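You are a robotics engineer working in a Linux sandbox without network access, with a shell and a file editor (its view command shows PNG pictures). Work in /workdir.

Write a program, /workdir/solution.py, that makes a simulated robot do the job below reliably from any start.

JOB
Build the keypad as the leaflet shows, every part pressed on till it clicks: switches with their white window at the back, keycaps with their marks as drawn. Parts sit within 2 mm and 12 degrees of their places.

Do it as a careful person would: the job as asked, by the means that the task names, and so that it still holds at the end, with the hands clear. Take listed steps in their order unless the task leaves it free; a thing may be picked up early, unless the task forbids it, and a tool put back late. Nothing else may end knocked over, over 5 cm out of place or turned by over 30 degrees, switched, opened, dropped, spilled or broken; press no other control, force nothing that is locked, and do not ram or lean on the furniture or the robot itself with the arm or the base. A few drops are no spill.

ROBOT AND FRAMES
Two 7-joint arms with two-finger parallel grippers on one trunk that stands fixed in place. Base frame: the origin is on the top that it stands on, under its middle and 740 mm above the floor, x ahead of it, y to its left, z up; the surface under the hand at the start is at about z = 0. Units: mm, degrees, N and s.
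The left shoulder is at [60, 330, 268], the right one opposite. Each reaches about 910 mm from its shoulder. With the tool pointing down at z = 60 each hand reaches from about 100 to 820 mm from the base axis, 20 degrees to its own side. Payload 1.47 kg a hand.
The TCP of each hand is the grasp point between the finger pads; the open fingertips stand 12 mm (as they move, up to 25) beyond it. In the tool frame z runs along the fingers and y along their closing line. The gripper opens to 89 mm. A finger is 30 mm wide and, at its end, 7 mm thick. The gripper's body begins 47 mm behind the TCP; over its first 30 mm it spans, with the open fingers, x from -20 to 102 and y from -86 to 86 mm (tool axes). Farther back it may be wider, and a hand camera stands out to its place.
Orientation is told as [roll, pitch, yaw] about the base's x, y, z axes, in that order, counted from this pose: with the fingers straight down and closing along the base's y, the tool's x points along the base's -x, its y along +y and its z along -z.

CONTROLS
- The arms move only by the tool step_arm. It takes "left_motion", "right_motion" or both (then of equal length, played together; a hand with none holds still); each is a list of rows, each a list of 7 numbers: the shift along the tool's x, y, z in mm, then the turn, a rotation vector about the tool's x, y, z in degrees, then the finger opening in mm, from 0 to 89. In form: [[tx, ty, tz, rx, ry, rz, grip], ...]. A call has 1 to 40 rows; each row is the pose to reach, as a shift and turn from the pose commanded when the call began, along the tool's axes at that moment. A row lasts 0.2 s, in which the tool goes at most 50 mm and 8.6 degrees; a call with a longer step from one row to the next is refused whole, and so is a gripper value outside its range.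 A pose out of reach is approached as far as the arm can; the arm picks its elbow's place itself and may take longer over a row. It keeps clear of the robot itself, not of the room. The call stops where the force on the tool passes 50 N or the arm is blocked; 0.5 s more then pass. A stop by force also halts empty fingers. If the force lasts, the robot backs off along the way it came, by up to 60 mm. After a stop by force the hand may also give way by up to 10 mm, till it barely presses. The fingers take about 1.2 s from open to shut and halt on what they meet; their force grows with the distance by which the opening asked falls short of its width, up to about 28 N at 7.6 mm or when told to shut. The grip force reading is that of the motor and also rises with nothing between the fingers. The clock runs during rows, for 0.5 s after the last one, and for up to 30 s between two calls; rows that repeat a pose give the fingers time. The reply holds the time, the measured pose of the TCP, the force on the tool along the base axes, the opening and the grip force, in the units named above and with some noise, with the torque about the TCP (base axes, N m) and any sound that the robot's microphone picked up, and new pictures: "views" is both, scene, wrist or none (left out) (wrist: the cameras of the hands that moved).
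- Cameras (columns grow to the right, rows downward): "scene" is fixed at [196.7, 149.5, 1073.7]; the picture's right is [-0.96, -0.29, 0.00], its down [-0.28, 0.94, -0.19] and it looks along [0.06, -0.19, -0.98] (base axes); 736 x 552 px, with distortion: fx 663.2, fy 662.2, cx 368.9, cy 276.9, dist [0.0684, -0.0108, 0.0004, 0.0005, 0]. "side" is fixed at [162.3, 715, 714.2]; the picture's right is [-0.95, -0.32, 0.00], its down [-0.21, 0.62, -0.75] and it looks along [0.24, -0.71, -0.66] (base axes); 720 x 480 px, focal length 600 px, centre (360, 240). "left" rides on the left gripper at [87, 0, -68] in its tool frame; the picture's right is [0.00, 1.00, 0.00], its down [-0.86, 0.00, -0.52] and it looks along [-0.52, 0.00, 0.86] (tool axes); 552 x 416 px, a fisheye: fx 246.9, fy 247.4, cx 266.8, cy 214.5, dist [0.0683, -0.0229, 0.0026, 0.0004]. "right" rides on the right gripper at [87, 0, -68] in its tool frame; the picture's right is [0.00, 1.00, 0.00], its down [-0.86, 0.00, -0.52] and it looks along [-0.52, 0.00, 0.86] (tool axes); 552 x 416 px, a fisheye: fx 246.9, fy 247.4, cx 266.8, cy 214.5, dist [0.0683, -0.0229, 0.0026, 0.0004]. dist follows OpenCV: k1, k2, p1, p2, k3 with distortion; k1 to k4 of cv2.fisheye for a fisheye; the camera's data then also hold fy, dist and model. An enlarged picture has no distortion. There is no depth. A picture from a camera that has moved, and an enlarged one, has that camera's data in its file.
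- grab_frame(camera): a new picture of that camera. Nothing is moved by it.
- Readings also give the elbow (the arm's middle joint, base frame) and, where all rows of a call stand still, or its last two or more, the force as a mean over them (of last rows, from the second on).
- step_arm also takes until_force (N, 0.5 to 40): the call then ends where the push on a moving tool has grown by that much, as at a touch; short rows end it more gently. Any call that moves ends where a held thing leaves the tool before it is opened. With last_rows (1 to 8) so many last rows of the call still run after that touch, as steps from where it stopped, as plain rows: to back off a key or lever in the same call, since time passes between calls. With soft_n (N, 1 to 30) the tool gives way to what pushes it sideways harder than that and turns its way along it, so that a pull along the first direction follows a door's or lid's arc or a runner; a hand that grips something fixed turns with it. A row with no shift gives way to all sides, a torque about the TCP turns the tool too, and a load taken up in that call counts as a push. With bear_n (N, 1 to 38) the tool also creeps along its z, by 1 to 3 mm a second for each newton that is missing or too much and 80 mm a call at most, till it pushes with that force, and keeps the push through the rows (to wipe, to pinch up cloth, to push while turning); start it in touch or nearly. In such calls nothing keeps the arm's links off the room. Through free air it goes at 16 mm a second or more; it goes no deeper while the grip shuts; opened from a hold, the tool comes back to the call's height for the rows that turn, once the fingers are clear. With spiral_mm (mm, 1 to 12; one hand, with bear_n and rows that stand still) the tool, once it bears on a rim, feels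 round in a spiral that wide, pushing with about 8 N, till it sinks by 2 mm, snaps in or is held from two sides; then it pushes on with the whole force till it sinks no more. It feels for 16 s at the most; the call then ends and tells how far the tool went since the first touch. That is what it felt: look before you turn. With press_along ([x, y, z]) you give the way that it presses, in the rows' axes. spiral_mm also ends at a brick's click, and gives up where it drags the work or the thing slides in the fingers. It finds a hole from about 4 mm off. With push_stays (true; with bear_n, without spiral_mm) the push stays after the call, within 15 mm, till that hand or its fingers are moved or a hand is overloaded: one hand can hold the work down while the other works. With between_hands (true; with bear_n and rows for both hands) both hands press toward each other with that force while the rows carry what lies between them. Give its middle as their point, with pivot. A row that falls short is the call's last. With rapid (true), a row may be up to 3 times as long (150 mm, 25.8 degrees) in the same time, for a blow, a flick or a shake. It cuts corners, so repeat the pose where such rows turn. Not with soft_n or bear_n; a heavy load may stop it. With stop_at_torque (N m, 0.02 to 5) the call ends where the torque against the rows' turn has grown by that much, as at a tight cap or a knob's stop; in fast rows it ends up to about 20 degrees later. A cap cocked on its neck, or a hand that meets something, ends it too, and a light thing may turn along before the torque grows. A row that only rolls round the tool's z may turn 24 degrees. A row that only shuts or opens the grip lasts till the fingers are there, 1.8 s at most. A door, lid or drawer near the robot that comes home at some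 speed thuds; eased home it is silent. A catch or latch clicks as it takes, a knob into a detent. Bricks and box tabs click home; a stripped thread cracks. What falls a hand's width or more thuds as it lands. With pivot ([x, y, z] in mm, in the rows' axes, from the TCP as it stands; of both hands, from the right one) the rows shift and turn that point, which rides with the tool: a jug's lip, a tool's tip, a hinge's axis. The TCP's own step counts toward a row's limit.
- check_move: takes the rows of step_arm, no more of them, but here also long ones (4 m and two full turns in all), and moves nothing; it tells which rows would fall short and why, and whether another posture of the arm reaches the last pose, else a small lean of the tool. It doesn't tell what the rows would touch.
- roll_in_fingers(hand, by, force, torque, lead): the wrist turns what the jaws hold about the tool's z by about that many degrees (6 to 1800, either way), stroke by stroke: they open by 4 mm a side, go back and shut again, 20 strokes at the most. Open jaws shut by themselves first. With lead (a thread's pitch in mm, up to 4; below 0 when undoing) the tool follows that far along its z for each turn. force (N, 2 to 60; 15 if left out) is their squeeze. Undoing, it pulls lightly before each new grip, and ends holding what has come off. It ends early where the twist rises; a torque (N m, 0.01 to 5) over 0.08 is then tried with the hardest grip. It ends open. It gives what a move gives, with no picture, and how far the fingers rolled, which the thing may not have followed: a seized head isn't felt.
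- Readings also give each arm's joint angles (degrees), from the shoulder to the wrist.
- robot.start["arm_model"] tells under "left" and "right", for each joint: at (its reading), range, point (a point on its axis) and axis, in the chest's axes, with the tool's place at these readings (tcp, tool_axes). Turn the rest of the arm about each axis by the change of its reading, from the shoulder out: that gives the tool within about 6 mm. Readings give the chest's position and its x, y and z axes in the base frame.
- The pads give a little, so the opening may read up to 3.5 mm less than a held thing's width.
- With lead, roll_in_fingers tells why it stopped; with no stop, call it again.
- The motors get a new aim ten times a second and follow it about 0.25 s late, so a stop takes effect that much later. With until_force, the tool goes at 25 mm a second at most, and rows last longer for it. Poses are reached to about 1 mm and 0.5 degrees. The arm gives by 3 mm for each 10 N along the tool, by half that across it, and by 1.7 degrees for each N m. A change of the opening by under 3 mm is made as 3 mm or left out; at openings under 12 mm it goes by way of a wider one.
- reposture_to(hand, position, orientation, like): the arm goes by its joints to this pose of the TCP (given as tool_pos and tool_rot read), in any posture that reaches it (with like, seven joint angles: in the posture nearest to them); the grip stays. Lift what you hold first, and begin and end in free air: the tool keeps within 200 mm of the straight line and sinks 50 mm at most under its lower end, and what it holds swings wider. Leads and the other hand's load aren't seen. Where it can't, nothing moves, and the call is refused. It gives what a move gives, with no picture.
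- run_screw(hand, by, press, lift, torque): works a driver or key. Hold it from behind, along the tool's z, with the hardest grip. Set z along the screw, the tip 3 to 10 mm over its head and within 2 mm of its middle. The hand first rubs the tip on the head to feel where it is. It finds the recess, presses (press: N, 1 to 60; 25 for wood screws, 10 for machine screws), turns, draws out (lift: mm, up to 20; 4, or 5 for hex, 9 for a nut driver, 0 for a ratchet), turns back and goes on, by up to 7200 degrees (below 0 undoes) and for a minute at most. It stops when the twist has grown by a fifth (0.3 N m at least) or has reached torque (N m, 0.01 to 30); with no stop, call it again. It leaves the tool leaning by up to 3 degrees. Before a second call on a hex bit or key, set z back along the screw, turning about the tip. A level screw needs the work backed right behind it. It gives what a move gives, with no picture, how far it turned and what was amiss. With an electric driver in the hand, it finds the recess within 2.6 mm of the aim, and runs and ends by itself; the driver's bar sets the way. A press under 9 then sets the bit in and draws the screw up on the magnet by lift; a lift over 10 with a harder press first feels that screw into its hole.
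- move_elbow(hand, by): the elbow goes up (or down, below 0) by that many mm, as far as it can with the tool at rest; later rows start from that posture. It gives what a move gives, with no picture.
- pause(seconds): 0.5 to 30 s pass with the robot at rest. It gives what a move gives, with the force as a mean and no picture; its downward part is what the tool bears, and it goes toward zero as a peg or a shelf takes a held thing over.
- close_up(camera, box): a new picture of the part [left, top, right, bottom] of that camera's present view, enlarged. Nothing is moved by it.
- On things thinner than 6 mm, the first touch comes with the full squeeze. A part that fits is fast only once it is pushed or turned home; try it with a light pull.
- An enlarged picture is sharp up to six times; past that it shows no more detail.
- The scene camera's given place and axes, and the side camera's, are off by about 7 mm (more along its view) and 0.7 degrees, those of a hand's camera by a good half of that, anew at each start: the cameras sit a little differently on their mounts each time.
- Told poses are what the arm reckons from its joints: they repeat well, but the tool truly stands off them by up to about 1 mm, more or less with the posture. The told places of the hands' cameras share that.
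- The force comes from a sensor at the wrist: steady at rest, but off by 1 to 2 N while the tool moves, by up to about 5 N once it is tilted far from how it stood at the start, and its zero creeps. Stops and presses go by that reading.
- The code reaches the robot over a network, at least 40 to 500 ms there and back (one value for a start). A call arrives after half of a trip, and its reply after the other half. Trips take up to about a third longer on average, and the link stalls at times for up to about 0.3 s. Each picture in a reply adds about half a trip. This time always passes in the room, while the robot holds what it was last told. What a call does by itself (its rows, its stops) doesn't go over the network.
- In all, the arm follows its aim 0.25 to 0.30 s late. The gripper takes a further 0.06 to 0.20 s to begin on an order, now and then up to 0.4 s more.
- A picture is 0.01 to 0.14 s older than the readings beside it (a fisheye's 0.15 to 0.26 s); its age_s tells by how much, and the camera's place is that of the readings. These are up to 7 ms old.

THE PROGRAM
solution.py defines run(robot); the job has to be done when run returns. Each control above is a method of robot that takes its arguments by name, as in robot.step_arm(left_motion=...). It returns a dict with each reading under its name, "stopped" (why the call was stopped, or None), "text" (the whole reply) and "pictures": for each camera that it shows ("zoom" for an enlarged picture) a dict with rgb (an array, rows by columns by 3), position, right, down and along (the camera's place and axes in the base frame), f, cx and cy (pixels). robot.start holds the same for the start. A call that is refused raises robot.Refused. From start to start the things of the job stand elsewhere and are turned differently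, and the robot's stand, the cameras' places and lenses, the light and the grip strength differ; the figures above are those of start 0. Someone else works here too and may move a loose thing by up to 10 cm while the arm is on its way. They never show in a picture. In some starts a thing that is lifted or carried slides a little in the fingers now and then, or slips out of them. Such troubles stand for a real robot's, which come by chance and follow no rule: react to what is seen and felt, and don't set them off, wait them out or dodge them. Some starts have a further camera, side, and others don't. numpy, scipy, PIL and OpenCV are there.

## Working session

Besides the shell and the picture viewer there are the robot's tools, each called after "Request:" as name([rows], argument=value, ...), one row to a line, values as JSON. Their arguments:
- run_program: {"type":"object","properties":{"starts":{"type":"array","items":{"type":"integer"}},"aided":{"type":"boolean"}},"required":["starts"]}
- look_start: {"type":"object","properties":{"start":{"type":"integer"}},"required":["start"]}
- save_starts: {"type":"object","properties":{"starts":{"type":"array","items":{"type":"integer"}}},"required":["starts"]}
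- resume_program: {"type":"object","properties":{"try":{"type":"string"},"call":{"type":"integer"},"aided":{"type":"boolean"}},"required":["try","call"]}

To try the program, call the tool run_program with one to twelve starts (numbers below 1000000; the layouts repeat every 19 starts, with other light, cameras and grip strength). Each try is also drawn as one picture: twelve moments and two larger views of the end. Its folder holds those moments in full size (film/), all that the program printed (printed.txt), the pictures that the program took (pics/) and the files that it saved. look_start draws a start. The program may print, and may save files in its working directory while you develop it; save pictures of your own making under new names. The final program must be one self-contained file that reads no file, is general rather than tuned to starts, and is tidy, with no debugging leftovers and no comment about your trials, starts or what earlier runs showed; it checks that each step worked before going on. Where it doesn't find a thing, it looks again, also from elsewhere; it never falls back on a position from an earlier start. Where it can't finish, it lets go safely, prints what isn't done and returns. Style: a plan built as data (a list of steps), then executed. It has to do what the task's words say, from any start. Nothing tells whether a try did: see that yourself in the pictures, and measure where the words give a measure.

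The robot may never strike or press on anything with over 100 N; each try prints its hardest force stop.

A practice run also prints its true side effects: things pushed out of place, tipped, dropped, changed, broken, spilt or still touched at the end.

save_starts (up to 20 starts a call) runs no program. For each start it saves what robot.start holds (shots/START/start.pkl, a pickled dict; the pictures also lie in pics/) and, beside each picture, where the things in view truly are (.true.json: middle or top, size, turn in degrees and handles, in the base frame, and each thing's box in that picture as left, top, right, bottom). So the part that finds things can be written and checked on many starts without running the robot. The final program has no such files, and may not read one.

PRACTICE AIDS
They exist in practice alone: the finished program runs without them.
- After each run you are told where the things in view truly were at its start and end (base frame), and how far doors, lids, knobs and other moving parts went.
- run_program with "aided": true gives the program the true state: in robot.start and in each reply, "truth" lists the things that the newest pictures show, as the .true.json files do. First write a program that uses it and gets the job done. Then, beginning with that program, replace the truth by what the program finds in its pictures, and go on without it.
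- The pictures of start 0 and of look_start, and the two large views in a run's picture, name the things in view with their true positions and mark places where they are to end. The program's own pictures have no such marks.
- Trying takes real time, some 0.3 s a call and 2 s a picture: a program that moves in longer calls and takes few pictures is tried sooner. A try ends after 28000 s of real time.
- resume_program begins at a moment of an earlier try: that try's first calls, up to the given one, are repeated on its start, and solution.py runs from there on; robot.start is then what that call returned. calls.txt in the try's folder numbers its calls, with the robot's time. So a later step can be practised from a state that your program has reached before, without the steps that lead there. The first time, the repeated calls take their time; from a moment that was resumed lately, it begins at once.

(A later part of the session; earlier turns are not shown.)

```bash
cd /workdir; cat src/s1_geometry.py src/s2_shape.py src/s3_models.py
```

```text
import copy
import functools
import itertools
import math
import re
from dataclasses import dataclass

import cv2
import numpy as np
from scipy import ndimage, optimize
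from scipy.spatial.transform import Rotation

# ----------------------------------------------------------------------------------------------
# Poses: 4 x 4 matrices, in mm
# ----------------------------------------------------------------------------------------------

X, Y, Z = np.eye(3)
DOWN = np.diag([-1.0, 1.0, -1.0])  # the tool's axes at roll, pitch and yaw 0
HALF_TURN = np.diag([-1.0, -1.0, 1.0, 1.0])  # about z


def unit(v):
    return v / (np.linalg.norm(v, axis=-1, keepdims=True) + 1e-12)


def turn(axis, degrees=1.0):
    """Rotation matrix of the rotation vector axis * degrees."""
    return cv2.Rodrigues(np.radians(degrees) * np.asarray(axis, float))[0]


def turns(axis, degrees):
    """Rotation matrices for many angles about one axis."""
    return Rotation.from_rotvec(np.outer(degrees, axis), degrees=True).as_matrix()


def frames(first, second):
    """Right-handed axes with x along the first direction and y toward the second."""
    third = unit(np.cross(first, second))
    return np.stack([unit(first), np.cross(third, unit(first)), third], -1)


def turn_of(R):
    """Rotation vector of a matrix, in degrees."""
    return Rotation.from_matrix(R).as_rotvec(degrees=True)


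def pose(R=np.eye(3), p=(0, 0, 0)):
    T = np.eye(4)
    T[:3, :3], T[:3, 3] = R, p
    return T


def flat_pose(x, y, z, yaw=0.0):
    return pose(turn(Z, yaw), (x, y, z))


def inv(T):
    return pose(T[:3, :3].T, -T[:3, :3].T @ T[:3, 3])


def apply(T, points):
    return np.asarray(points, float) @ T[:3, :3].T + T[:3, 3]


def shifted(T, by):
    return pose(T[:3, :3], T[:3, 3] + by)


def twisted(T, twist):
    """T shifted by twist[:3] and turned by twist[3:] degrees, along its own axes."""
    return T @ pose(turn(twist[3:]), twist[:3])


def twist_between(A, B):
    D = inv(A) @ B
    return np.r_[D[:3, 3], turn_of(D[:3, :3])]


def apart(A, B):
    """Distance and angle between two poses."""
    cos = (np.trace(A[:3, :3].T @ B[:3, :3]) - 1) / 2
    return np.linalg.norm(A[:3, 3] - B[:3, 3]), math.degrees(math.acos(np.clip(cos, -1, 1)))


def yaw_of(T):
    return math.degrees(math.atan2(T[1, 0], T[0, 0]))


def tilt_of(T):
    return math.degrees(math.acos(np.clip(T[2, 2], -1, 1)))
from s1_geometry import *

# ----------------------------------------------------------------------------------------------
# Shapes: convex solids and flat prints on them
# ----------------------------------------------------------------------------------------------


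def rect(w, d, z, r=0.0, at=(0, 0), steps=4):
    """Outline of a rectangle at height z, its corners rounded by r."""
    points = []
    for k, (sx, sy) in enumerate([(1, 1), (-1, 1), (-1, -1), (1, -1)]):
        for a in np.radians(90 * k + np.linspace(0, 90, steps if r else 1)):
            points.append([at[0] + sx * (w / 2 - r) + r * math.cos(a),
                           at[1] + sy * (d / 2 - r) + r * math.sin(a), z])
    return np.array(points)


def circle(r, z, at=(0, 0), n=16, phase=0.0):
    a = np.radians(phase + np.arange(n) * 360 / n)
    return np.c_[at[0] + r * np.cos(a), at[1] + r * np.sin(a), np.full(n, z)]


def outline(z, *points):
    return np.c_[np.array(points, float), np.full(len(points), z)]


def face_normal(polygon):
    centred = polygon - polygon.mean(0)
    return unit(np.cross(centred, np.roll(centred, -1, 0)).sum(0))


class Solid:
    """A convex body through a stack of outlines, from the bottom up."""

    def __init__(self, colour, *rings):
        self.colour, self.rings = colour, np.array(rings)
        n = self.rings.shape[1]
        self.faces = [np.array([low[i], low[(i + 1) % n], high[(i + 1) % n], high[i]])
                      for low, high in zip(rings, rings[1:]) for i in range(n)]
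        self.faces += [rings[0][::-1], rings[-1]]
        self.normals = np.array([face_normal(f) for f in self.faces])
        self.offsets = np.array([f[0] @ m for f, m in zip(self.faces, self.normals)])
        self.corners = self.rings.reshape(-1, 3)

    def edges(self):
        """Each edge's ends and the normals of the two faces that meet there."""
        k, n = self.rings.shape[:2]
        side = self.normals[:-2].reshape(k - 1, n, 3)
        for j, i in itertools.product(range(k), range(n)):
            below = side[j - 1, i] if j else self.normals[-2]
            above = side[j, i] if j < k - 1 else self.normals[-1]
            yield self.rings[j, i], self.rings[j, (i + 1) % n], below, above
            if j < k - 1:
                yield self.rings[j, i], self.rings[j + 1, i], side[j, i - 1], side[j, i]

    def crossing(self, points, rays, skin=0.0):
        """How far along each ray the body begins and ends; it begins after its end where the ray misses."""
        rate = rays @ self.normals.T
        rate[np.abs(rate) < 1e-9] = 1e-9
        t = (self.offsets - skin - points @ self.normals.T) / rate
        return np.where(rate < 0, t, -np.inf).max(-1), np.where(rate > 0, t, np.inf).min(-1)


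def block(colour, w, d, z0, z1, r=0.0, at=(0, 0)):
    return Solid(colour, rect(w, d, z0, r, at), rect(w, d, z1, r, at))


class Print:
    """A flat patch on a face; sign is +1 where it is lighter than the face and -1 where darker."""

    def __init__(self, colour, polygon, sign=0):
        self.colour, self.polygon, self.sign = colour, polygon, sign
        self.normal = face_normal(polygon)

    def edges(self):
        for a, b in zip(self.polygon, np.roll(self.polygon, -1, 0)):
            yield a, b, self.normal, self.normal


class Shape:
    """A thing's looks, sampled along its edges. Details are small solids that hide nothing."""

    def __init__(self, solids, prints=(), details=(), spacing=0.8):
        self.solids, self.prints, self.details = list(solids), list(prints), list(details)
        self.corners = np.vstack([s.corners for s in self.solids + self.details])
        self.centre = (self.corners.min(0) + self.corners.max(0)) / 2
        self.radius = np.linalg.norm(self.corners - self.centre, axis=1).max()
        rows = []
        for item in self.solids + self.details + self.prints:
            printed = isinstance(item, Print)
            weight = min(1.0, 3 / len(self.details)) if item in self.details else 1.0
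            for a, b, n1, n2 in item.edges():
                length = np.linalg.norm(b - a)
                count = max(1, round(length / spacing))
                crease = printed or n1 @ n2 < 0.8
                for t in (np.arange(count) + 0.5) / count:
                    rows.append(np.r_[a + t * (b - a), (b - a) / length, n1, n2, weight * length / count,
                                      crease, item.sign if printed else 0])
        rows = np.array(rows)
        self.points, self.along, self.normal1, self.normal2 = np.hsplit(rows[:, :12], 4)
        self.length, self.crease, self.sign = rows[:, 12], rows[:, 13] > 0, rows[:, 14]

    def spots(self):
        """Points strewn evenly over the surface, one to a square mm, with their normals and colours."""
        corners, normals, colours = [], [], []
        for solid in self.solids + self.details:
            for face, normal in zip(solid.faces, solid.normals):
                corners += [face[[0, k, k + 1]] for k in range(1, len(face) - 1)]
                normals += [normal] * (len(face) - 2)
                colours += [solid.colour] * (len(face) - 2)
        a, b, c = np.moveaxis(corners, 1, 0)
        areas = np.cumsum(np.linalg.norm(np.cross(b - a, c - a), axis=1) / 2)
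        count = np.arange(int(areas[-1]))
        which = np.searchsorted(areas, count)
        u, v = np.sqrt(count * 0.7548777 % 1)[:, None], (count * 0.5698403 % 1)[:, None]
        points = (1 - u) * a[which] + u * ((1 - v) * b[which] + v * c[which])
        normals, colours = np.array(normals)[which], np.array(colours, "U8")[which]
        for item in self.prints:
            inside = [cv2.pointPolygonTest(np.float32(item.polygon[:, :2]), p, False) > 0 for p in points[:, :2].tolist()]
            colours[inside & (np.abs(points[:, 2] - item.polygon[0, 2]) < 0.5) & (normals @ item.normal > 0.9)] = item.colour
        return points, normals, colours

    def spots_seen_from(self, eye, every=1):
        """Indices of the spots that show from there, and how squarely each faces it."""
        points, normals, _ = self.spots
        facing = (unit(eye - points) * normals).sum(1)
        index = np.flatnonzero(facing > 0.1)[::every]
        index = index[~self.hides(points[index], eye)]
        return index, facing[index]

    def hides(self, points, eye):
        """Which points are hidden from the eye, all in the shape's own frame."""
        hidden = np.zeros(len(points), bool)
        rays = unit(eye - points)
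        for solid in self.solids:
            begins, ends = solid.crossing(points, rays, 0.06)
            hidden |= ends > np.maximum(begins, 0)
        return hidden

    def edges_seen_from(self, eye):
        """Indices of the edge samples that show from there: outlines and sharp creases."""
        rays = unit(eye - self.points)
        front1, front2 = (rays * self.normal1).sum(1), (rays * self.normal2).sum(1)
        showing = ((front1 > 0) != (front2 > 0)) | (self.crease & (np.minimum(front1, front2) > 0.15))
        index = np.flatnonzero(showing & (np.abs((rays * self.along).sum(1)) < 0.95))
        return index[~self.hides(self.points[index], eye)]
from s2_shape import *

# ----------------------------------------------------------------------------------------------
# The kit. Each part's frame is level with the case's once it is fitted: x right, y back, z up.
# ----------------------------------------------------------------------------------------------

MAT_TOP = 8.0
PLATE_TOP = MAT_TOP + 22.0
KEY_PLACES = [(-32 + 19.05 * column, y) for y in (2.0, -40.9) for column in (-1, 0, 1)]
SHAFT_PLACES = [(24.0, -34.0), (54.0, -34.0)]


def case_shape():
    solids = [block("steel", 149.3, 127.2, -20.1, 0, 5.9)]
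    prints = [Print("black", rect(14.5, 14.5, 0, at=at), -1) for at in KEY_PLACES]
    prints += [Print("black", circle(2.4, 0.35, (68 * a, 57 * b), 12), -1) for a in (-1, 1) for b in (-1, 1)]
    for length, at in (33.0, (40, 22.38)), (33.0, (40, 37.62)), (12.7, (-32, 49)):
        solids.append(block("black", length, 4.75, 0, 8.65, at=at))
    for at in (-49, 39), (-15, 39):
        solids.append(Solid("white", circle(2, 0, at, 10), circle(2, 11.2, at, 10)))
    for at in SHAFT_PLACES:
        solids.append(Solid("steel", circle(3.03, 0, at), circle(3.03, 12.1, at), circle(2.17, 13.1, at)))
        solids.append(Solid("steel", circle(6, 0, at, 6, 30), circle(6, 2.3, at, 6, 30)))
    return Shape(solids, prints, spacing=1.5)


def switch_shape():
    solids = [Solid("pale", rect(11.6, 11.6, -5, 0.85), rect(13.6, 13.6, -3.5, 0.85), rect(13.6, 13.6, 0, 0.85)),
              block("black", 15.6, 15.6, 0, 1, 0.9),
              Solid("black", rect(14.64, 14.64, 1, 0.95), rect(13.8, 13.8, 6, 0.95), rect(12.8, 12.8, 6.6, 0.65)),
              Solid("pale", circle(1.22, -8, n=12), circle(1.94, -7, n=12), circle(1.94, -5, n=12)),
              block("red", 4.05, 1.28, 6.6, 10.3), block("red", 1.28, 4.05, 6.6, 10.3)]
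    prints = [Print("red", rect(6.9, 5.1, 6.8)), Print("white", rect(8.1, 2.5, 6.7, at=(0, 4.8)), 1)]
    pins = [block("gold", 1.27, 0.48, -8, -5, at=at) for at in ((3.8, -2.5), (-2.5, -5))]
    return Shape(solids, prints, pins)


def controller_shape():
    chip = circle(5, 1.6, (-3, 0), 4)
    solids = [block("purple", 32.8, 17.8, 0, 1.6), block("steel", 6.8, 8.6, 1.6, 4.5, 1, (14, 0)),
              Solid("black", chip, chip + Z), block("steel", 3.1, 5, 1.6, 2.55, at=(-12, 0))]
    solids += [block("black", 30.4, 2.52, -2.3, 0, at=(0, y)) for y in (-7.62, 7.62)]
    pins = [block("gold", 0.7, 0.7, -8, -2.3, at=((k - 5.5) * 2.54, y)) for y in (-7.62, 7.62) for k in range(12)]
    return Shape(solids, details=pins)


def display_shape():
    solids = [block("blue", 39.9, 15.9, 0, 1.6), block("black", 33.85, 10.8, 1.6, 5, at=(0, -2.5)),
              block("black", 10.1, 2.5, -2.35, 0, at=(0, 5.05))]
    pins = [block("gold", 0.72, 0.72, -8, -2.35, at=((k - 1.5) * 2.54, 5.05)) for k in range(4)]
    return Shape(solids, details=pins)


def knob_shape():
    body = Solid("gold", *[circle(r, z, n=24) for r, z in ((10, 0), (10, 14.9), (9, 16))])
    return Shape([body], [Print("gold", circle(3.15, 0)[::-1])])


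def cap_shape(colour, ink, marks):
    body = Solid(colour, rect(18.1, 18.1, 0, 0.9), rect(15.9, 15.9, 9.6, 1.8), rect(14.8, 14.8, 10, 2))
    socket = Print(colour, rect(5.4, 5.4, 0)[::-1])
    return Shape([body], [socket] + [Print(ink, mark + Z * 0.25, 1 if ink == "white" else -1) for mark in marks])


def power_mark():
    arc = np.radians(np.linspace(127, 413, 15))
    ring = [(r * math.cos(a), r * math.sin(a) - 0.3) for r, way in ((4.55, arc), (3.2, arc[::-1])) for a in way]
    return [outline(10, *ring), rect(1.4, 5.1, 10, at=(0, 2.45))]


CASE = case_shape()
MAT = Shape([block("mat", 300, 640, -MAT_TOP, 0, 12)], [Print("yellow", rect(17, 100, 0, at=(-138, 0)))], spacing=5)
HOLDER = Shape([block("white", 112, 144, -10, 0)], spacing=2,
               prints=[Print("black", rect(14.3, 14.3, 0, at=(x, y)), -1) for x in (-35, 35) for y in (-50, 0, 50)])
FOAM = Shape([block("black", 50, 144, -7, 0), block("black", 5, 30, 0, 2.5, at=(-4, -39.5))], spacing=2)
FIXTURES = {MAT: MAT_TOP, HOLDER: MAT_TOP + 10, FOAM: MAT_TOP + 7}  # with the heights of their tops
SHAPES = {
    "switch": switch_shape(),
    "controller": controller_shape(),
    "display": display_shape(),
    "knob": knob_shape(),
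    "red cap": cap_shape("red", "white", power_mark()),
    "white cap": cap_shape("white", "black", [outline(10, (0, 3.65), (-4.3, -3.4), (4.3, -3.4))]),
    "blue cap": cap_shape("blue", "white", [rect(7.8, 1.7, 10, at=(0, y)) for y in (-2.83, 0, 2.83)]),
    "yellow cap": cap_shape("yellow", "black", [outline(
        10, (-4.85, 0), (-0.25, -4.1), (-0.25, -1.5), (4.55, -1.5), (4.55, 1.5), (-0.25, 1.5), (-0.25, 4.1))]),
    "grey cap": cap_shape("grey", "white", [outline(10, (0, -3.65), (4.3, 3.4), (-4.3, 3.4))]),
    "green cap": cap_shape("green", "white", [outline(
        10, (-4.7, -0.8), (-1.5, -4), (-0.5, -4), (5, 2.9), (3.75, 3.9), (-1, -2.1), (-3.6, 0.35))]),
}


# A finger's pad, plate and back: width, corner radius, inner and outer face, distance from the tip.
FINGER = (29.0, 2.8, 0, 1.97, 1.38), (31.7, 4.3, 1.97, 6.85, 0), (16.8, 0, 6.85, 13.5, 12.3)


def fingertip(opening):
    """How far the fingertips stand beyond the TCP."""
    return np.interp(opening, [0, 12, 20, 30, 40, 60, 89], [24.5, 25.3, 25.4, 25.2, 24.2, 21.4, 12.4])


def finger_solids(opening):
    """Pad, plate and back of each finger, in the tool frame."""
    tip, solids = fingertip(opening), []
    for side, (width, r, inner, outer, short) in itertools.product((-1, 1), FINGER):
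        ring = rect(width, 60, 0, r, (0, tip - short - 30))[:, [0, 2, 1]]
        faces = sorted(side * (opening / 2 + np.array([inner, outer])), reverse=True)
        solids.append(Solid("black", *[ring + Y * y for y in faces]))
    return solids


def hand_shape(opening):
    """What of its own hand a camera sees. Only the fingers' ends count as edges."""
    knuckles = [block("black", 34, 45, -50, fingertip(opening) - 40, at=(0, s * (opening / 2 + 22))) for s in (-1, 1)]
    shape = Shape(finger_solids(opening), spacing=1.2)
    shape.length[shape.points[:, 2] < fingertip(opening) - 30] = 0
    shape.solids += knuckles + [block("white", 50, 108, -100, -46)]
    return shape
```

```bash
cd /workdir; cat src/s4_view.py src/s5_find.py; cat dev/hook.py dev/lg dev/sum.sh dev/rr.py dev/st.py dev/fake.py
```

```text
from s2_shape import *

# ----------------------------------------------------------------------------------------------
# Pictures, and fitting a shape's edges to them
# ----------------------------------------------------------------------------------------------


# Each colour as seen against the mat: the logs of red/green, blue/green and brightness, and its
# spread in saturation, hue and brightness.
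COLOURS = {
    "mat": (0.0, -0.01, 0.0, 0.045, 0.025, 0.18), "table": (-0.37, 0.02, -0.42, 0.05, 0.045, 0.25),
    "cloth": (0.44, -0.49, -0.55, 0.15, 0.06, 0.35), "white": (-0.06, 0.13, 0.35, 0.07, 0.04, 0.27),
    "pale": (-0.03, 0.07, 0.0, 0.09, 0.04, 0.4), "steel": (-0.07, 0.18, 0.05, 0.08, 0.04, 0.4),
    "grey": (-0.05, 0.12, -0.28, 0.07, 0.035, 0.3), "black": (-0.03, 0.12, -0.95, 0.1, 0.05, 0.35),
    "red": (0.9, -0.01, -0.5, 0.24, 0.09, 0.35), "blue": (-0.44, 0.66, -0.3, 0.15, 0.06, 0.35),
    "green": (-0.8, -0.4, -0.53, 0.14, 0.1, 0.35), "yellow": (0.1, -1.2, -0.08, 0.27, 0.06, 0.35),
    "gold": (0.17, -0.62, -0.36, 0.18, 0.05, 0.4), "purple": (0.27, 0.72, -0.27, 0.26, 0.08, 0.3),
}
HUES = list(COLOURS)


def tones(image):
    image = image + 0.07
    return np.log(np.stack([image[..., 0] / image[..., 1], image[..., 2] / image[..., 1], image.mean(-1)], -1))


def likeness(image):
    """How like each of the colours a balanced picture's pixels are; the likeliest gets 1."""
    table = np.array(list(COLOURS.values()), np.float32)
    outward = unit(table[:, :2] - np.float32([-0.1, 0.27]))
    u, v, w = np.moveaxis(tones(image)[..., None, :] - table[:, :3], -1, 0)
    far = (((u * outward[:, 0] + v * outward[:, 1]) / table[:, 3]) ** 2
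           + ((v * outward[:, 0] - u * outward[:, 1]) / table[:, 4]) ** 2 + (w / table[:, 5]) ** 2)
    likely = (1 + far / 5) ** -4 / table[:, 3:].prod(1)
    return np.sqrt(likely / likely.max(-1, keepdims=True))


class View:
    """An enlarged picture of a hand's camera. The lens tells where that camera sits on the tool."""

    def __init__(self, picture, tool, lens, blockers=()):
        self.rgb, self.f = picture["rgb"], picture["f"]
        self.middle = np.array([picture["cx"], picture["cy"]]) - 0.5
        self.tool, self.lens = tool, lens
        self.blockers = list(blockers)  # (shape, pose) of what may stand in the way
        self.floor = 0.12 * np.percentile(self.rgb[::4, ::4], 90) + 4
        self.blurred = {}

    @property
    def camera(self):
        return self.tool @ self.lens.mount

    def pixels(self, points):
        q = apply(inv(self.camera), points)
        return q[..., :2] / np.maximum(q[..., 2:], 1.0) * self.f + self.middle

    def rays(self, pixels):
        flat = (np.asarray(pixels, float) - self.middle) / self.f
        return np.concatenate([flat, np.ones_like(flat[..., :1])], -1) @ self.camera[:3, :3].T

    def on_level(self, pixels, z):
        """Where the rays through these pixels meet the level z."""
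        rays, eye = self.rays(pixels), self.camera[:3, 3]
        return eye + rays * ((z - eye[2]) / np.minimum(rays[..., 2:], -1e-3))

    def inside(self, pixels, margin=0):
        size = np.array(self.rgb.shape[1::-1]) - 1
        return ((pixels >= margin) & (pixels <= size - margin)).all(-1)

    def clear(self, points):
        """Which of these points no blocker hides."""
        free = np.ones(len(points), bool)
        for shape, T in self.blockers:
            back = inv(T)
            free &= ~shape.hides(apply(back, points), apply(back, self.camera[:3, 3]))
        return free

    def light(self):
        """The colour that the mat has, or would have, in this picture."""
        u, v, w = tones(self.smoothed(1.5)[0][::6, ::6] / self.lens.mat_colour).reshape(-1, 3).T
        levels = np.r_[w[(np.hypot(u, v) < 0.06) & (w > -0.7)], w[np.hypot(u + 0.38, v - 0.02) < 0.1] + 0.42]
        return np.float32(self.lens.mat_colour * (math.exp(np.median(levels)) if len(levels) > 300 else 1.0))

    def smoothed(self, blur):
        """The picture blurred by about that many pixels."""
        blur = round(max(1.0, blur) * 2) / 2
        if blur not in self.blurred:
            self.blurred[blur] = cv2.GaussianBlur(self.rgb.astype(np.float32), (0, 0), blur)
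        return self.blurred[blur], blur


def sample(image, pixels):
    pixels = pixels.astype(np.float32)
    return cv2.remap(image, pixels[..., 0], pixels[..., 1], cv2.INTER_LINEAR, borderMode=cv2.BORDER_REPLICATE)


def edges_showing(view, shape, T):
    index = shape.edges_seen_from(apply(inv(T), view.camera[:3, 3]))
    index = index[view.inside(view.pixels(apply(T, shape.points[index])), 6)]
    return index[view.clear(apply(T, shape.points[index]))]


def match_edges(view, shape, T, index, reach):
    """Looks for an edge of the picture within about reach mm of each edge sample.

    Gives, in the camera's frame, the normal of the plane through each edge found, its strength
    from 0 to 1 and how far off the sample it lies (mm)."""
    if not len(index):
        return np.zeros((0, 3)), np.zeros(0), np.zeros(0)
    local = inv(view.camera) @ T
    q, along = apply(local, shape.points[index]), shape.along[index] @ local[:3, :3].T
    flat = q[:, :2] / q[:, 2:]
    tangent = unit(along[:, :2] - flat * along[:, 2:])
    normal = np.c_[tangent[:, 1], -tangent[:, 0]]
    scale = view.f / np.median(q[:, 2])
    image, blur = view.smoothed(max(0.12, reach / 5) * scale)
    step = 0.7 * blur
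    count = math.ceil(max(2.2 * reach * scale / step, 2)) + 2
    offsets = np.arange(-count, count + 1) * step
    line = (flat * view.f + view.middle)[:, None] + offsets[:, None] * normal[:, None]
    aside = 1.5 * blur * tangent[:, None]
    profile = (sample(image, line - aside) + sample(image, line) + sample(image, line + aside)) / 3
    change = profile[:, 2:] - profile[:, :-2]
    slope = np.sqrt((change ** 2).mean(2))
    slope[change.sum(2) * shape.sign[index, None] < 0] = 0
    left, mid, right = slope[:, :-2], slope[:, 1:-1], slope[:, 2:]
    contrast = mid / (profile[:, 2:-2].mean(2) + view.floor)
    strength = np.where((mid >= left) & (mid > right), contrast ** 2 / (contrast ** 2 + 0.035 ** 2), 0)
    offsets = offsets[2:-2]
    best = (strength * contrast ** 0.3 * np.exp(-0.5 * (offsets / (reach * scale)) ** 2)).argmax(1)
    pick = np.arange(len(index)), best
    bend = np.minimum(left[pick] - 2 * mid[pick] + right[pick], -1e-9)
    found = offsets[best] + step * np.clip(0.5 * (left[pick] - right[pick]) / bend, -0.5, 0.5)
    planes = unit(np.c_[normal, -(flat * normal).sum(1) - found / view.f])
    return planes, strength[pick], (planes * q).sum(1)


def edge_equations(view, shape, T, index, reach):
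    """Weighted misfits of the edges, and how they change with a twist of the thing and of the camera."""
    planes, strength, off = match_edges(view, shape, T, index, reach)
    weight = np.sqrt(strength * shape.length[index]) / (1 + (off / (0.8 * reach)) ** 2)
    local = inv(view.camera) @ T
    points, own = shape.points[index], planes @ local[:3, :3]
    by_thing = np.c_[own, np.radians(np.cross(points, own))]
    by_camera = -np.c_[planes, np.radians(np.cross(apply(local, points), planes))]
    return weight * off, weight[:, None] * by_thing, weight[:, None] * by_camera


def fit_pose(views, shape, T, reaches=(1.2, 0.9, 0.6, 0.4, 0.3, 0.2, 0.2), prior=None, spread=None):
    """Moves the shape until its edges lie on those of the views.

    With a prior, each of the six coordinates is also drawn toward it, as firmly as spread says."""
    for k, reach in enumerate(reaches):
        if k % 3 == 0:
            showing = [edges_showing(view, shape, T) for view in views]
        normal, pull = np.diag([0.5, 0.5, 0.5, 0.01, 0.01, 0.01]), np.zeros(6)
        for view, index in zip(views, showing):
            off, by_thing, _ = edge_equations(view, shape, T, index, reach)
            normal, pull = normal + by_thing.T @ by_thing, pull - by_thing.T @ off
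        if prior is not None:
            firmness = (0.4 / np.asarray(spread, float)) ** 2
            normal, pull = normal + np.diag(firmness), pull + firmness * twist_between(T, prior)
        T = twisted(T, np.linalg.solve(normal, pull))
    return T


def edge_support(views, shape, T, reach=0.3):
    """The share of the shape's visible edge length that the views bear out."""
    found = expected = 0.0
    for view in views:
        index = edges_showing(view, shape, T)
        _, strength, off = match_edges(view, shape, T, index, reach)
        found += (shape.length[index] * strength * np.exp(-0.5 * (off / reach) ** 2)).sum()
        expected += shape.length[index].sum()
    return found / (expected + 10)
from s3_models import *
from s4_view import *

# ----------------------------------------------------------------------------------------------
# Finding large flat things
# ----------------------------------------------------------------------------------------------


class Chart:
    """A grid over the bench; its rows run along x and its columns along y."""

    def __init__(self, x, y, cell):
        self.corner, self.cell = np.array([x[0], y[0]], float), cell
        self.xy = np.stack(np.meshgrid(np.arange(*x, cell), np.arange(*y, cell), indexing="ij"), -1)

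    def picture(self, view, z):
        """The view laid flat on the level z, and where it shows that level."""
        points = np.dstack([self.xy, np.full(self.xy.shape[:2], z)])
        pixels = view.pixels(points)
        showing = view.inside(pixels, 2)
        few = points[::4, ::4]
        hidden = ~view.clear(few.reshape(-1, 3)).reshape(few.shape[:2])
        hidden = ndimage.binary_dilation(hidden, np.ones((3, 3)), 2).repeat(4, 0).repeat(4, 1)
        scale = view.f / abs(view.camera[2, 3] - z)
        image = sample(view.smoothed(0.4 * self.cell * scale)[0], pixels)
        return image, showing & ~hidden[:showing.shape[0], :showing.shape[1]]


def edge_field(image, floor, keen=0.06):
    """Each pixel's edge strength from 0 to 1, times the cosine and sine of twice its gradient's direction."""
    across, down = cv2.Sobel(image, cv2.CV_32F, 1, 0) / 8, cv2.Sobel(image, cv2.CV_32F, 0, 1) / 8
    power = (across ** 2 + down ** 2).mean(2)
    field = np.dstack([(across ** 2 - down ** 2).mean(2), 2 * (across * down).mean(2)])
    return field / (power + (keen * (image.mean(2) + floor)) ** 2)[..., None]


def search_level(views, shape, z, chart, yaws=range(0, 360, 4)):
    """The level pose at height z in which the shape's top outlines best lie on the views' edges."""
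    total, count = 0.0, 0.3
    for view in views:
        image, showing = chart.picture(view, z)
        showing = ndimage.binary_erosion(showing, iterations=2)[..., None]
        total, count = total + edge_field(image, view.floor) * showing, count + showing
    field = cv2.GaussianBlur(np.float32(total / count), (0, 0), 0.8)
    index = shape.edges_seen_from(Z * 1e4)
    index = index[np.abs(shape.points[index, 2]) < 10]
    half = math.ceil(np.linalg.norm(shape.points[index, :2], axis=1).max() / chart.cell) + 1
    field, best = np.pad(field, ((half, half), (half, half), (0, 0))), (-np.inf, None)
    for yaw in yaws:
        points, along = shape.points[index] @ turn(Z, yaw).T, shape.along[index] @ turn(Z, yaw).T
        twice = 2 * np.arctan2(along[:, 1], -along[:, 0])
        stencil = np.zeros((2 * half + 1, 2 * half + 1, 2), np.float32)
        np.add.at(stencil, tuple(np.rint(points[:, :2] / chart.cell + half).astype(int).T),
                  np.c_[np.cos(twice), np.sin(twice)] * shape.length[index, None])
        scores = cv2.matchTemplate(field, stencil, cv2.TM_CCORR)
        if scores.max() > best[0]:
            best = scores.max(), flat_pose(*chart.xy.reshape(-1, 2)[scores.argmax()], z, yaw)
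    return best[1]


WIDE = (4.0, 3.0, 2.5, 2.0, 1.5, 1.0, 0.8, 0.6, 0.5, 0.4, 0.3)  # reaches for fitting from a rough pose


def chart_round(T, half, cell):
    return Chart(*[(v - half, v + half) for v in T[:2, 3]], cell)


def best_fit(views, shape, starts, reaches, spread):
    """The best supported of the fits from several starting poses, and its support."""
    fits = [fit_pose(views, shape, T, reaches, T, spread) for T in starts]
    supports = [edge_support(views, shape, T, 0.4) for T in fits]
    return fits[int(np.argmax(supports))], max(supports)


def calibrate(lens, finger_view, views, case):
    """Puts the lens where the open fingers and all these views of the case agree.

    Gives the case's pose and the misfit left, in mm."""
    tool, (hand, _) = finger_view.tool, finger_view.blockers[0]
    starts = [tool @ pose(p=p) for p in itertools.product((-6, 0, 6), repeat=3)]
    T, _ = best_fit([finger_view], hand, starts, WIDE[:7], (9, 9, 9, 0.1, 0.1, 0.1))
    T, support = best_fit([finger_view], hand, [T], WIDE[5:], (9, 9, 9, 0.2, 0.2, 0.5))
    if support < 0.5:
        return case, math.inf
    tips = np.array([(12, y, 8) for y in (-48, 48)])
    tips_seen = apply(inv(finger_view.camera) @ T, tips)
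    lens.mount[:3, 3] += (tips - apply(lens.mount, tips_seen)).mean(0)
    marks, seen = np.vstack([rect(140, 120, 0), rect(40, 40, 60)]), []
    for view in views:
        T = search_level([view], CASE, PLATE_TOP, chart_round(case, 125, 1.5), yaw_of(case) + np.arange(-6, 7, 2))
        T = fit_pose([view], CASE, T, WIDE[2:7], T, (9, 9, 1, 0.05, 0.05, 3))
        T = fit_pose([view], CASE, T, WIDE[6:])
        if edge_support([view], CASE, T, 0.5) > 0.6:
            seen.append((view.tool, apply(inv(view.camera) @ T, marks)))
    if len(seen) < 3:
        return case, math.inf

    def misfits(twists):
        mount, wanted = twisted(lens.mount, twists[:6]), apply(twisted(case, twists[6:]), marks)
        return np.r_[np.ravel([apply(tool @ mount, points) - wanted for tool, points in seen]),
                     8 * (apply(mount, tips_seen) - tips).ravel()]

    result = optimize.least_squares(misfits, np.zeros(12), loss="soft_l1", f_scale=0.5)
    lens.mount = twisted(lens.mount, result.x[:6])
    return twisted(case, result.x[6:]), float(np.sqrt(np.mean(result.fun ** 2)))


def mat_colour(views, case):
    """The colour of the mat round the case, as a camera shows it."""
    ring, seen = apply(case, rect(185, 165, MAT_TOP - PLATE_TOP, 70, steps=12)), []
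    for view in views:
        pixels = view.pixels(ring)
        seen += list(sample(view.smoothed(2)[0], pixels[None])[0][view.inside(pixels, 3) & view.clear(ring)] + 1)
    seen = np.array(seen)
    return np.median(seen / seen[:, 1:2], 0) * np.median(seen[:, 1])


# ----------------------------------------------------------------------------------------------
# Recognising a small part, however it lies
# ----------------------------------------------------------------------------------------------

CELL, SLACK, STAGE = 1.25, 8, 30  # mm to a pixel of the search; pixels searched and kept each way
FINE = (1.2, 0.9, 0.7, 0.5, 0.3, 0.2)  # reaches for fitting a part
KEY_COLOUR = {"switch": "black", "controller": "purple", "display": "blue", "knob": "gold",
< truncated lines 301-356 >
...   edges, along, spots, colours, area = aspects(kind)
        own = np.swapaxes(attitudes, 1, 2) @ self.axes
        side, flat = (own[:, :, 0] @ SIDES.T).argmax(1), own[:, :, 1:]
        tangent = along[side] @ flat
        direction = np.rint(np.arctan2(tangent[..., 1], -tangent[..., 0]) * -8 / math.pi).astype(int) % 8
        windows = np.lib.stride_tricks.sliding_window_view(self.maps, (2 * SLACK + 1,) * 2, (1, 2))
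        means = []
        for points, layers in (edges[side], -direction % 8), (spots[side], 8 + colours[side]):
            at = np.clip(np.rint(points @ flat / CELL).astype(int) + STAGE - SLACK, 0, 2 * (STAGE - SLACK))
            total = np.zeros((len(attitudes), 2 * SLACK + 1, 2 * SLACK + 1), np.uint16)
            for k in range(points.shape[1]):
                total += windows[layers[:, k], at[:, k, 0], at[:, k, 1]]
            means.append(total / np.float32(255 * points.shape[1]))
        return means[0] + (means[1] - 0.3) * np.float32(area[side] / area.max())[:, None, None] ** 0.5


def likely_kinds(stages, kinds):
    """Those of the kinds whose main colour shows."""
    return [kind for kind in kinds if np.mean([stage.area_of(KEY_COLOUR[kind]) for stage in stages]) > 45]


def rough_poses(stages, point, kind, count):
    """The best few poses of a part near that point, with their scores."""
    scores = [stage.scores(kind, ATTITUDES) for stage in stages]
    good = np.argsort(-sum(s.max((1, 2)) for s in scores))[:500]
    shifts = np.mgrid[-7:8, -7:8, -7:8].reshape(3, -1).T * 1.4
    total = 0.0
    for stage, score in zip(stages, scores):
        at = np.rint(shifts @ stage.axes[:, 1:] / CELL).astype(int) + SLACK
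        total = total + np.pad(score[good], ((0, 0), (1, 1), (1, 1)))[(slice(None), *np.clip(at + 1, 0, 2 * SLACK + 2).T)]
    found, shape = [], SHAPES[kind]
    for k in np.argsort(-total.max(1)):
        R = ATTITUDES[good[k]]
        T = pose(R, point + shifts[total[k].argmax()] - R @ shape.centre)
        if all(min(apart(T @ S, other)[1] for S in symmetries(kind)) > 22 for _, other in found):
            found.append((total[k].max() / len(stages), T))
            if len(found) == count:
                break
    return found


def symmetries(kind):
    """Turns that leave a part's body as it is, though not its marks."""
    step = {"knob": 15, "controller": 180, "display": 180}.get(kind, 90)
    return [pose(turn(Z, angle)) for angle in range(0, 360, step)]


def colour_support(views, shape, T):
    """How much of the shape's visible surface has the colour that it should have."""
    found = expected = 0.0
    for view in views:
        index, facing = shape.spots_seen_from(apply(inv(T), view.camera[:3, 3]))
        points = apply(T, shape.spots[0][index])
        facing = facing * view.inside(view.pixels(points)) * view.clear(points)
        like = likeness(sample(view.smoothed(1.5)[0], view.pixels(points)[None])[0] / view.light)
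        found += facing @ like[np.arange(len(index)), [HUES.index(colour) for colour in shape.spots[2][index]]]
        expected += facing.sum()
    return found / (expected + 5)


def merit(views, kind, T):
    return 0.7 * edge_support(views, SHAPES[kind], T) + 0.3 * colour_support(views, SHAPES[kind], T)


def polished(views, kind, T, rounds=2):
    """The best fit near that pose, also trying from a little way off, with its merit."""
    shape = SHAPES[kind]
    middle = pose(p=shape.centre)
    best = max(((merit(views, kind, T), T) for T in (T, fit_pose(views, shape, T, FINE))), key=lambda fit: fit[0])
    for _ in range(rounds):
        before, T = best
        for nudge in np.vstack([np.diag([2, 2, 2, 9, 9, 6]), -np.diag([2, 2, 2, 9, 9, 6])]):
            tried = fit_pose(views, shape, twisted(T @ middle, nudge) @ inv(middle), FINE)
            if apart(tried, best[1])[0] + apart(tried, best[1])[1] / 5 > 0.4:
                best = max(best, (merit(views, kind, tried), tried), key=lambda fit: fit[0])
        if best[0] < before + 0.01:
            break
    return best


def right_way_round(views, kind, T):
    """Of the poses that the body allows, the one in which the marks fit best, and by how much."""
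    others = [pose(turn(X, 180), 2 * SHAPES[kind].centre)] if kind == "knob" else symmetries(kind)[1:]
    choices = [fit_pose(views, SHAPES[kind], T @ S, FINE[3:]) for S in [pose(), *others]]
    merits = np.array([merit(views, kind, T) + 0.02 * T[2, 2] for T in choices])
    return choices[merits.argmax()], np.diff(np.sort(merits))[-1]


def turned_to_marks(views, part, T):
    """T, turned if these views show the part's marks more surely than it was known; and the sureness then."""
    other, sureness = right_way_round(views, part.kind, T)
    if sureness < max(part.sureness, 0.015) or part.kind == "knob":
        return T, part.sureness
    return min((T @ S for S in symmetries(part.kind)), key=lambda choice: apart(choice, other)[1]), sureness


def reconciled(views, shape, T):
    """The views, each shifted by the little that the arm's reckoning is off, so that all show the shape at T."""
    views = [copy.copy(view) for view in views]
    for view in views:
        alone = fit_pose([view], shape, T, FINE, T, (1, 1, 1, 0.05, 0.05, 0.05))
        view.tool = shifted(view.tool, T[:3, 3] - alone[:3, 3])
    return views


def recognise(views, point, kinds=tuple(SHAPES)):
    """Which part lies at about that point, and how: its merit, kind and pose, and how sure its marks make that."""
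    best = 0.0, None, None, 0.0
    for _ in range(2):
        stages = [Stage(view, point) for view in views]
        rough = [(score, kind, T) for kind in likely_kinds(stages, kinds) for score, T in rough_poses(stages, point, kind, 6)]
        rough = sorted(rough, key=lambda fit: -fit[0])[:9]
        fits = [(kind, fit_pose(views, SHAPES[kind], T, (1.5, 1.2, 0.9, 0.7, 0.5, 0.3))) for _, kind, T in rough]
        fits = [(kind, right_way_round(views, kind, T)[0])
                for kind, T in sorted(fits, key=lambda fit: -merit(views, *fit))[:3]]
        if not fits:
            break
        kind, T = max(fits, key=lambda fit: merit(views, *fit))
        T = polished(views, kind, T)[1]
        agreeing = reconciled(views, SHAPES[kind], T)
        T, sureness = right_way_round(agreeing, kind, polished(agreeing, kind, T, 1)[1])
        best = max(best, (merit(agreeing, kind, T), kind, T, sureness), key=lambda fit: fit[0])
        point, before = apply(T, SHAPES[kind].centre), point
        if np.abs(point - before).max() < 7:
            break
    return best
import threading as _th, os as _os
def _dog(seconds):
    t = _th.Timer(seconds, lambda: _os._exit(3)); t.daemon = True; t.start(); return t
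np.set_printoptions(suppress=True, linewidth=250, precision=2)
import pickle, time, traceback, sys, json, os
_CFG = {}  # cfg
_run, _look, _META, _STATES, _CALLS = run, Arm.look, [], [], [0]
def _spy(self, point, radius, blockers=()):
    v = _look(self, point, radius, blockers)
    _META.append(dict(side=self.side, f=v.f, cx=v.middle[0] + .5, cy=v.middle[1] + .5, tool=v.tool, gap=self.gap, mount=self.lens.mount.copy(), mat=self.lens.mat_colour,
                      point=point, radius=radius, by=sys._getframe(1).f_code.co_name, held=self.held and (self.held.kind, self.held.pose.copy()), case=self.room.case))
    return v
Arm.look = _spy
_took = Arm.took
def _spy2(self, reply, aim):
    odd = [l for l in reply['text'].splitlines() if not re.match(r'(left|right)_|(left|right) joints allow|time_s|chest|heard: snap$|head pan|pictures?|$', l)]
    if odd or reply['stopped']: print('REPLY', self.side, round(reply['time_s']), odd)
    _CALLS[1:] = [reply['time_s']]
    return _took(self, reply, aim)
Arm.took = _spy2
_LOG = open('log.txt', 'w')
def print(*a, **k): _LOG.write(f'{len(_META):3d} ' + ' '.join(str(x) for x in a).strip() + '\n'); _LOG.flush()
class _Robot:
    def __init__(s, robot, start): s.robot, s.start, s.Refused = robot, start, robot.Refused
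    def __getattr__(s, k):
        def call(**a):
            r = getattr(s.robot, k)(**a); _CALLS[0] += 1; return r
        return call
def _state(B):
    b = dict(B.bench.__dict__); b['fixtures'] = [B.bench.fixtures.get(k) for k in FIXTURES]; b['cloths'] = [c.__dict__ for c in b['cloths']]
    for k in 'loose', 'fitted': b[k] = [p.__dict__ for p in b[k]]
    arms = [dict({k: v for k, v in a.__dict__.items() if k not in ('robot', 'room', 'other', 'linkage', 'lens', 'held')}, lens=a.lens.__dict__, held=a.held and a.held.__dict__) for a in B.arms]
    return copy.deepcopy(dict(bench=b, arms=arms, todo=[PLAN.index(s) for s in B.todo], surveys=B.surveys))
def _restore(B, S):
    b = copy.deepcopy(S['bench']); b['fixtures'] = {k: T for k, T in zip(FIXTURES, b['fixtures']) if T is not None}
    def box(d): x = Box.__new__(Box); x.__dict__.update(d); return x
    b['cloths'] = [box(d) for d in b['cloths']]
    for k in 'loose', 'fitted': b[k] = [Part(**d) for d in b[k]]
    B.bench.__dict__.update(b); B.todo = [PLAN[k] for k in S['todo']]; B.surveys = S['surveys']
    for a, d in zip(B.arms, copy.deepcopy(S['arms'])):
        a.lens.__dict__.update(d.pop('lens')); h = d.pop('held'); a.held = h and Part(**h); a.__dict__.update(d)
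def _wrap(name):
    f = getattr(Builder, name)
    def g(self, *a):
        _STATES.append(dict(_state(self), at=name, call=_CALLS[0], pic=len(_META))); print('STATE', len(_STATES) - 1, name, 'call', _CALLS[0], 't', _CALLS[1:])
        return f(self, *a)
    setattr(Builder, name, g)
for _n in 'take_stock', 'pick_one', 'insert': _wrap(_n)
_init = Builder.__init__
def _init2(self, robot):
    _init(self, robot)
    if _CFG.get('only'): self.todo = [PLAN[k] for k in _CFG['only']]
    if _CFG.get('resume'):
        S = pickle.load(open(f"/workdir/runs/{_CFG['resume'][0]}/states.pkl", 'rb'))[1][_CFG['resume'][1]]; _restore(self, S); _CALLS[0] = S['call']
        self.todo = self.todo[:_CFG.get('steps', 99)]
        if S['at'] != 'take_stock': self.take_stock = lambda: self.__dict__.pop('take_stock')
Builder.__init__ = _init2
def run(robot):
    _dog(_CFG.get('dog', 4200))
    start = pickle.load(open(f"/workdir/runs/{_CFG['resume'][0]}/states.pkl", 'rb'))[0] if _CFG.get('resume') else dict(robot.start)
    try: _run(_Robot(robot, start))
    except BaseException: _LOG.write(traceback.format_exc()); raise
    finally:
        pickle.dump(_META, open('meta.pkl', 'wb')); pickle.dump((start, _STATES), open('states.pkl', 'wb')); _LOG.close()
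        L = open('log.txt').readlines()
        for l in [l for l in L if 'Trouble' in l][:4] + [l for l in L if re.search('Not done|built|Error', l)][:1]: sys.stdout.write(l[:90].rstrip() + '\n')
#!/bin/sh
# usage: lg run pattern [from] [to]
awk -v a=${3:-0} -v b=${4:-99999} '$1>=a && $1<=b' /workdir/runs/$1/log.txt | grep -v "None \[\"[a-z]* joints allow[^\"]*\"\]$" | grep -E "$2" | sed -e 's/np.float64//g' -e 's/  */ /g' -e 's/\[ /[/g' -e 's/ \]/]/g' | cut -c1-${W:-170}
#!/bin/sh
# usage: sum.sh RUNPREFIX : troubles and oddities of each try
for d in /workdir/runs/$1*; do echo "== $(basename $d) pics $(tail -1 $d/log.txt | awk '{print $1}') surveys $(grep -c 'take_stock' $d/log.txt) handovers $(grep -c handover $d/log.txt) setdowns $(grep -c 'set down' $d/log.txt) pecks $(grep -c ' peck' $d/log.txt) combs $(grep -c ' comb ' $d/log.txt) pushes $(grep -c 'pressed False' $d/log.txt) cal $(grep calibrated $d/log.txt | awk '{printf "%s/%s ",$4,$5}')"
grep -E "Trouble|left out|refused|deviates|Error|Not done|leant|hardest" $d/log.txt | sed -e 's/  */ /g' | cut -c1-${W:-130} | awk '/hardest/{if(h++)next} {print}' | head -${N:-12}; done
from data import *
from s9_build import *
def runviews(run):
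    M=pickle.load(open(run+'/meta.pkl','rb')); F=sorted(glob.glob(run+'/pics/*zoom.png'),key=lambda f:int(f.split('/')[-1].split('_')[0]))
    def get(k):   # k = number in the log (1-based count of pictures taken)
        m=M[k-1]; l=Lens.__new__(Lens); l.mount=m['mount']; l.mat_colour=m['mat']
        v=View(dict(rgb=np.ascontiguousarray(cv2.imread(F[k-1])[...,::-1]),f=m['f'],cx=m['cx'],cy=m['cy']),m['tool'],l,[(hand_shape(m['gap']),m['tool'])]); v.meta=m; return v
    return M,get
if __name__=='__main__':
    run=glob.glob('/workdir/runs/'+sys.argv[1]+'*')[0]; M,get=runviews(run); ks=[int(a) for a in sys.argv[2:]]; ims=[]
    for k in ks:
        v=get(k); m=v.meta; it=[(SHAPES[m['held'][0]],v.tool@m['held'][1])] if m['held'] and m['by']=='measure_held' else []
        ims.append(overlay(v,it))
    mont(ims,min(4,len(ks)),380,False,labels=[f"{k} {M[k-1]['side']} {M[k-1]['by']}" for k in ks])
import sys, os, pickle, importlib.util
os.makedirs('/tmp/w',exist_ok=True); os.chdir('/tmp/w'); sys.path.insert(0,'/workdir/dev')
from build import build
build(['/workdir/dev/hook.py'],out='/tmp/w/sol.py'); sys.path.insert(0,'/tmp/w')
import sol, builtins
from sol import *
sol.print=builtins.print; print=builtins.print; sol._CFG.clear()
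def state(run,k):
    start,S=pickle.load(open(f'/workdir/runs/{run}/states.pkl','rb'))
    class R: Refused=Exception
    R.start=start; B=Builder(R()); sol._restore(B,S[k]); return B
def desc(g):
    if g is None: return None
    h=g.hold; tip=apply(h,(0,0,fingertip(g.width))); T=g.part.pose@h
    return f"{g.arm.side[0]} {g.part.kind} c{g.cost:.1f} w{g.width:.1f} tip{tip.round(1)} lean{math.degrees(math.acos(-h[2,2])):.0f} ax{'xy'[int(abs(h[1,1])>.7)]} tool{math.degrees(math.acos(-T[2,2])):.0f} J3,5={g.joints[2]:.0f},{g.joints[4]:.0f}"
if __name__=='__main__':
    B=state(sys.argv[1],int(sys.argv[2])); s=B.todo[0]; P=[p for p in B.bench.loose if p.kind==s.kind]
    print([(p.centre.round(),round(tilt_of(p.pose))) for p in P]); print(desc(plan_pick(B.bench,B.arms,P,B.seats(s)[::2]))); print(desc(plan_clearing(B.bench,B.arms,P[0])))
from st import *
class Fake:
    class Refused(Exception): pass
    def __init__(s,B): s.B=B; s.calls=[]; s.arms={a.side:a for a in B.arms}
    def reply(s,side,joints,gap):
        a=s.arms[side]; T=a.linkage.forward(joints)[0]
        return {side+'_tool_pos':T[:3,3],side+'_tool_rot':Rotation.from_matrix(T[:3,:3]@DOWN).as_euler('xyz',degrees=True),side+'_joint angles':joints,side+'_force':[0,0,0],side+'_finger_gap':gap,'text':'','stopped':None,'time_s':0}
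    def reposture_to(s,hand,position,orientation,like):
        s.calls.append(('rep',hand,np.round(like))); return s.reply(hand,np.array(like),s.arms[hand].gap)
    def step_arm(s,left_motion=None,right_motion=None,**k):
        side='left' if left_motion else 'right'; a=s.arms[side]; j=a.joints
        for r in left_motion or right_motion:
            n=a.linkage.solve(twisted(a.aim,np.array(r[:6])),j)
            if n is None: s.calls.append(('short',side,np.round(j))); break
            j=n
        s.calls.append(('step',side,np.round(j))); return s.reply(side,j,r[6])
def faked(run,k):
    B=state(run,k); F=Fake(B)
    for a in B.arms: a.robot=F
    sol.Arm.look=lambda self,*a: self.tool
    return B,F
```

```bash
cd /workdir; W=230 dev/lg 031_start18 '.' 296 316 | grep -v ' press ' | head -50; grep -n "leant" -r runs/031_start18/*.txt | cut -c1-300 | head
```

```text
296 case 2 [-0. -0.03 -0.04 0.09 -0. 0.01] 29.83 0.72
296 peck [0. 0.] [0.56 0.31] [0.23 -0.08 0.13 0.06 0.95 0.2] 1.06 [-0.93 2.3 -11.44] 1
296 height 1.06 [0.23 -0.08] 1
298 case 1 [-0.4 0.34 -0.12 -0.02 0. -0.33] 29.71 0.72
298 seated [0.03 -0.07 0.47 -0.81 0.17 -0.61] 0.61
298 ==== step green cap (-12.95, -40.9, 7.0)
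298 STATE 42 pick_one call 1265 t [1795.5]
298 pick left green cap [165.96 -124.47 4.98] 0.22 6.34 17.36 [7.5 0. 2.07] [0. 0. -1.]
300 refit 0.82 0.8 [-0.22 0.43 0.62 -0.72 0.39 -0.44]
300 arrived [-0.52 0.12 0.07 -0.16 0.01 -0.12] [-0.5 -0.1 0.3]
300 shut [-0.17 0.19 -0.02 -0.16 0.01 -0.12] 17.2 17.36 [-0.51 -0.05 0.29]
301 held 17.2 [0.27 0. -0.35] [-0.23 0.14 0.07] 0.86 [0.86, 0.86, 0.85]
301 STATE 43 insert call 1284 t [1819.2]
301 REPLY left 1822 ['heard: thud', 'stopped (left hand): the held thing left the tool; the commanded pose is now the measured one']
301 Trouble: the green cap slipped out of the left hand.
301 STATE 44 take_stock call 1285 t [1821.8]
310 A view is left out: the right arm was stopped on its way: stopped (right hand): the arm was blocked; the commanded pose is now the measured one.
310 room -484.5 705.0 532.5 3 [((0.91), 504.0, -116.0), ((0.91), 472.0, 210.0), ((0.86), 243.0, 20.0), ((0.1), 334.0, 22.0), ((0.09), 362.0, 21.0), ((0.09), 366.0, 662.0), ((0.03), 369.0, 154.0), ((0.02), 321.0, 159.0)]
313 inspect 3 [243. 19.5 13.] green cap 0.85 0.0 [243.1 20.44 18.21] 179.67 -47.19
313 ==== step green cap (-12.95, -40.9, 7.0)
313 STATE 45 pick_one call 1326 t [1875.4]
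313 pick right green cap [243.12 20.47 13.21] 179.67 12.67 18.04 [0. 16.5 4.92] [-0. -0. 1.]
315 refit 0.82 0.78 [-0.1 -0.29 0. -0.76 1.93 0.62]
315 arrived [-0.1 0.56 -0.12 0.21 0.06 0.08] [-0.1 -0.2 -0.9]
315 shut [-0.1 0.56 -0.12 0.21 0.06 0.08] 18.0 18.04 [0.02 -0.24 -0.71]
316 held 18.0 [-0.19 0.12 -0.56] [-0.06 0.09 0.1] 0.81 [0.81, 0.81, 0.81]
316 handover right [0. 1. 0.] 16.44 [7.5 0. 6.06] [0. 0. -1.]
runs/031_start18/log.txt:384:310 REPLY right 1857 ['the right forearm leant on something, up to 50 N', 'hardest press of base, trunk or arm so far: 48 N', 'stops so far: 1', 'stopped (right hand): the arm was blocked; the commanded pose is now the measured one']
```

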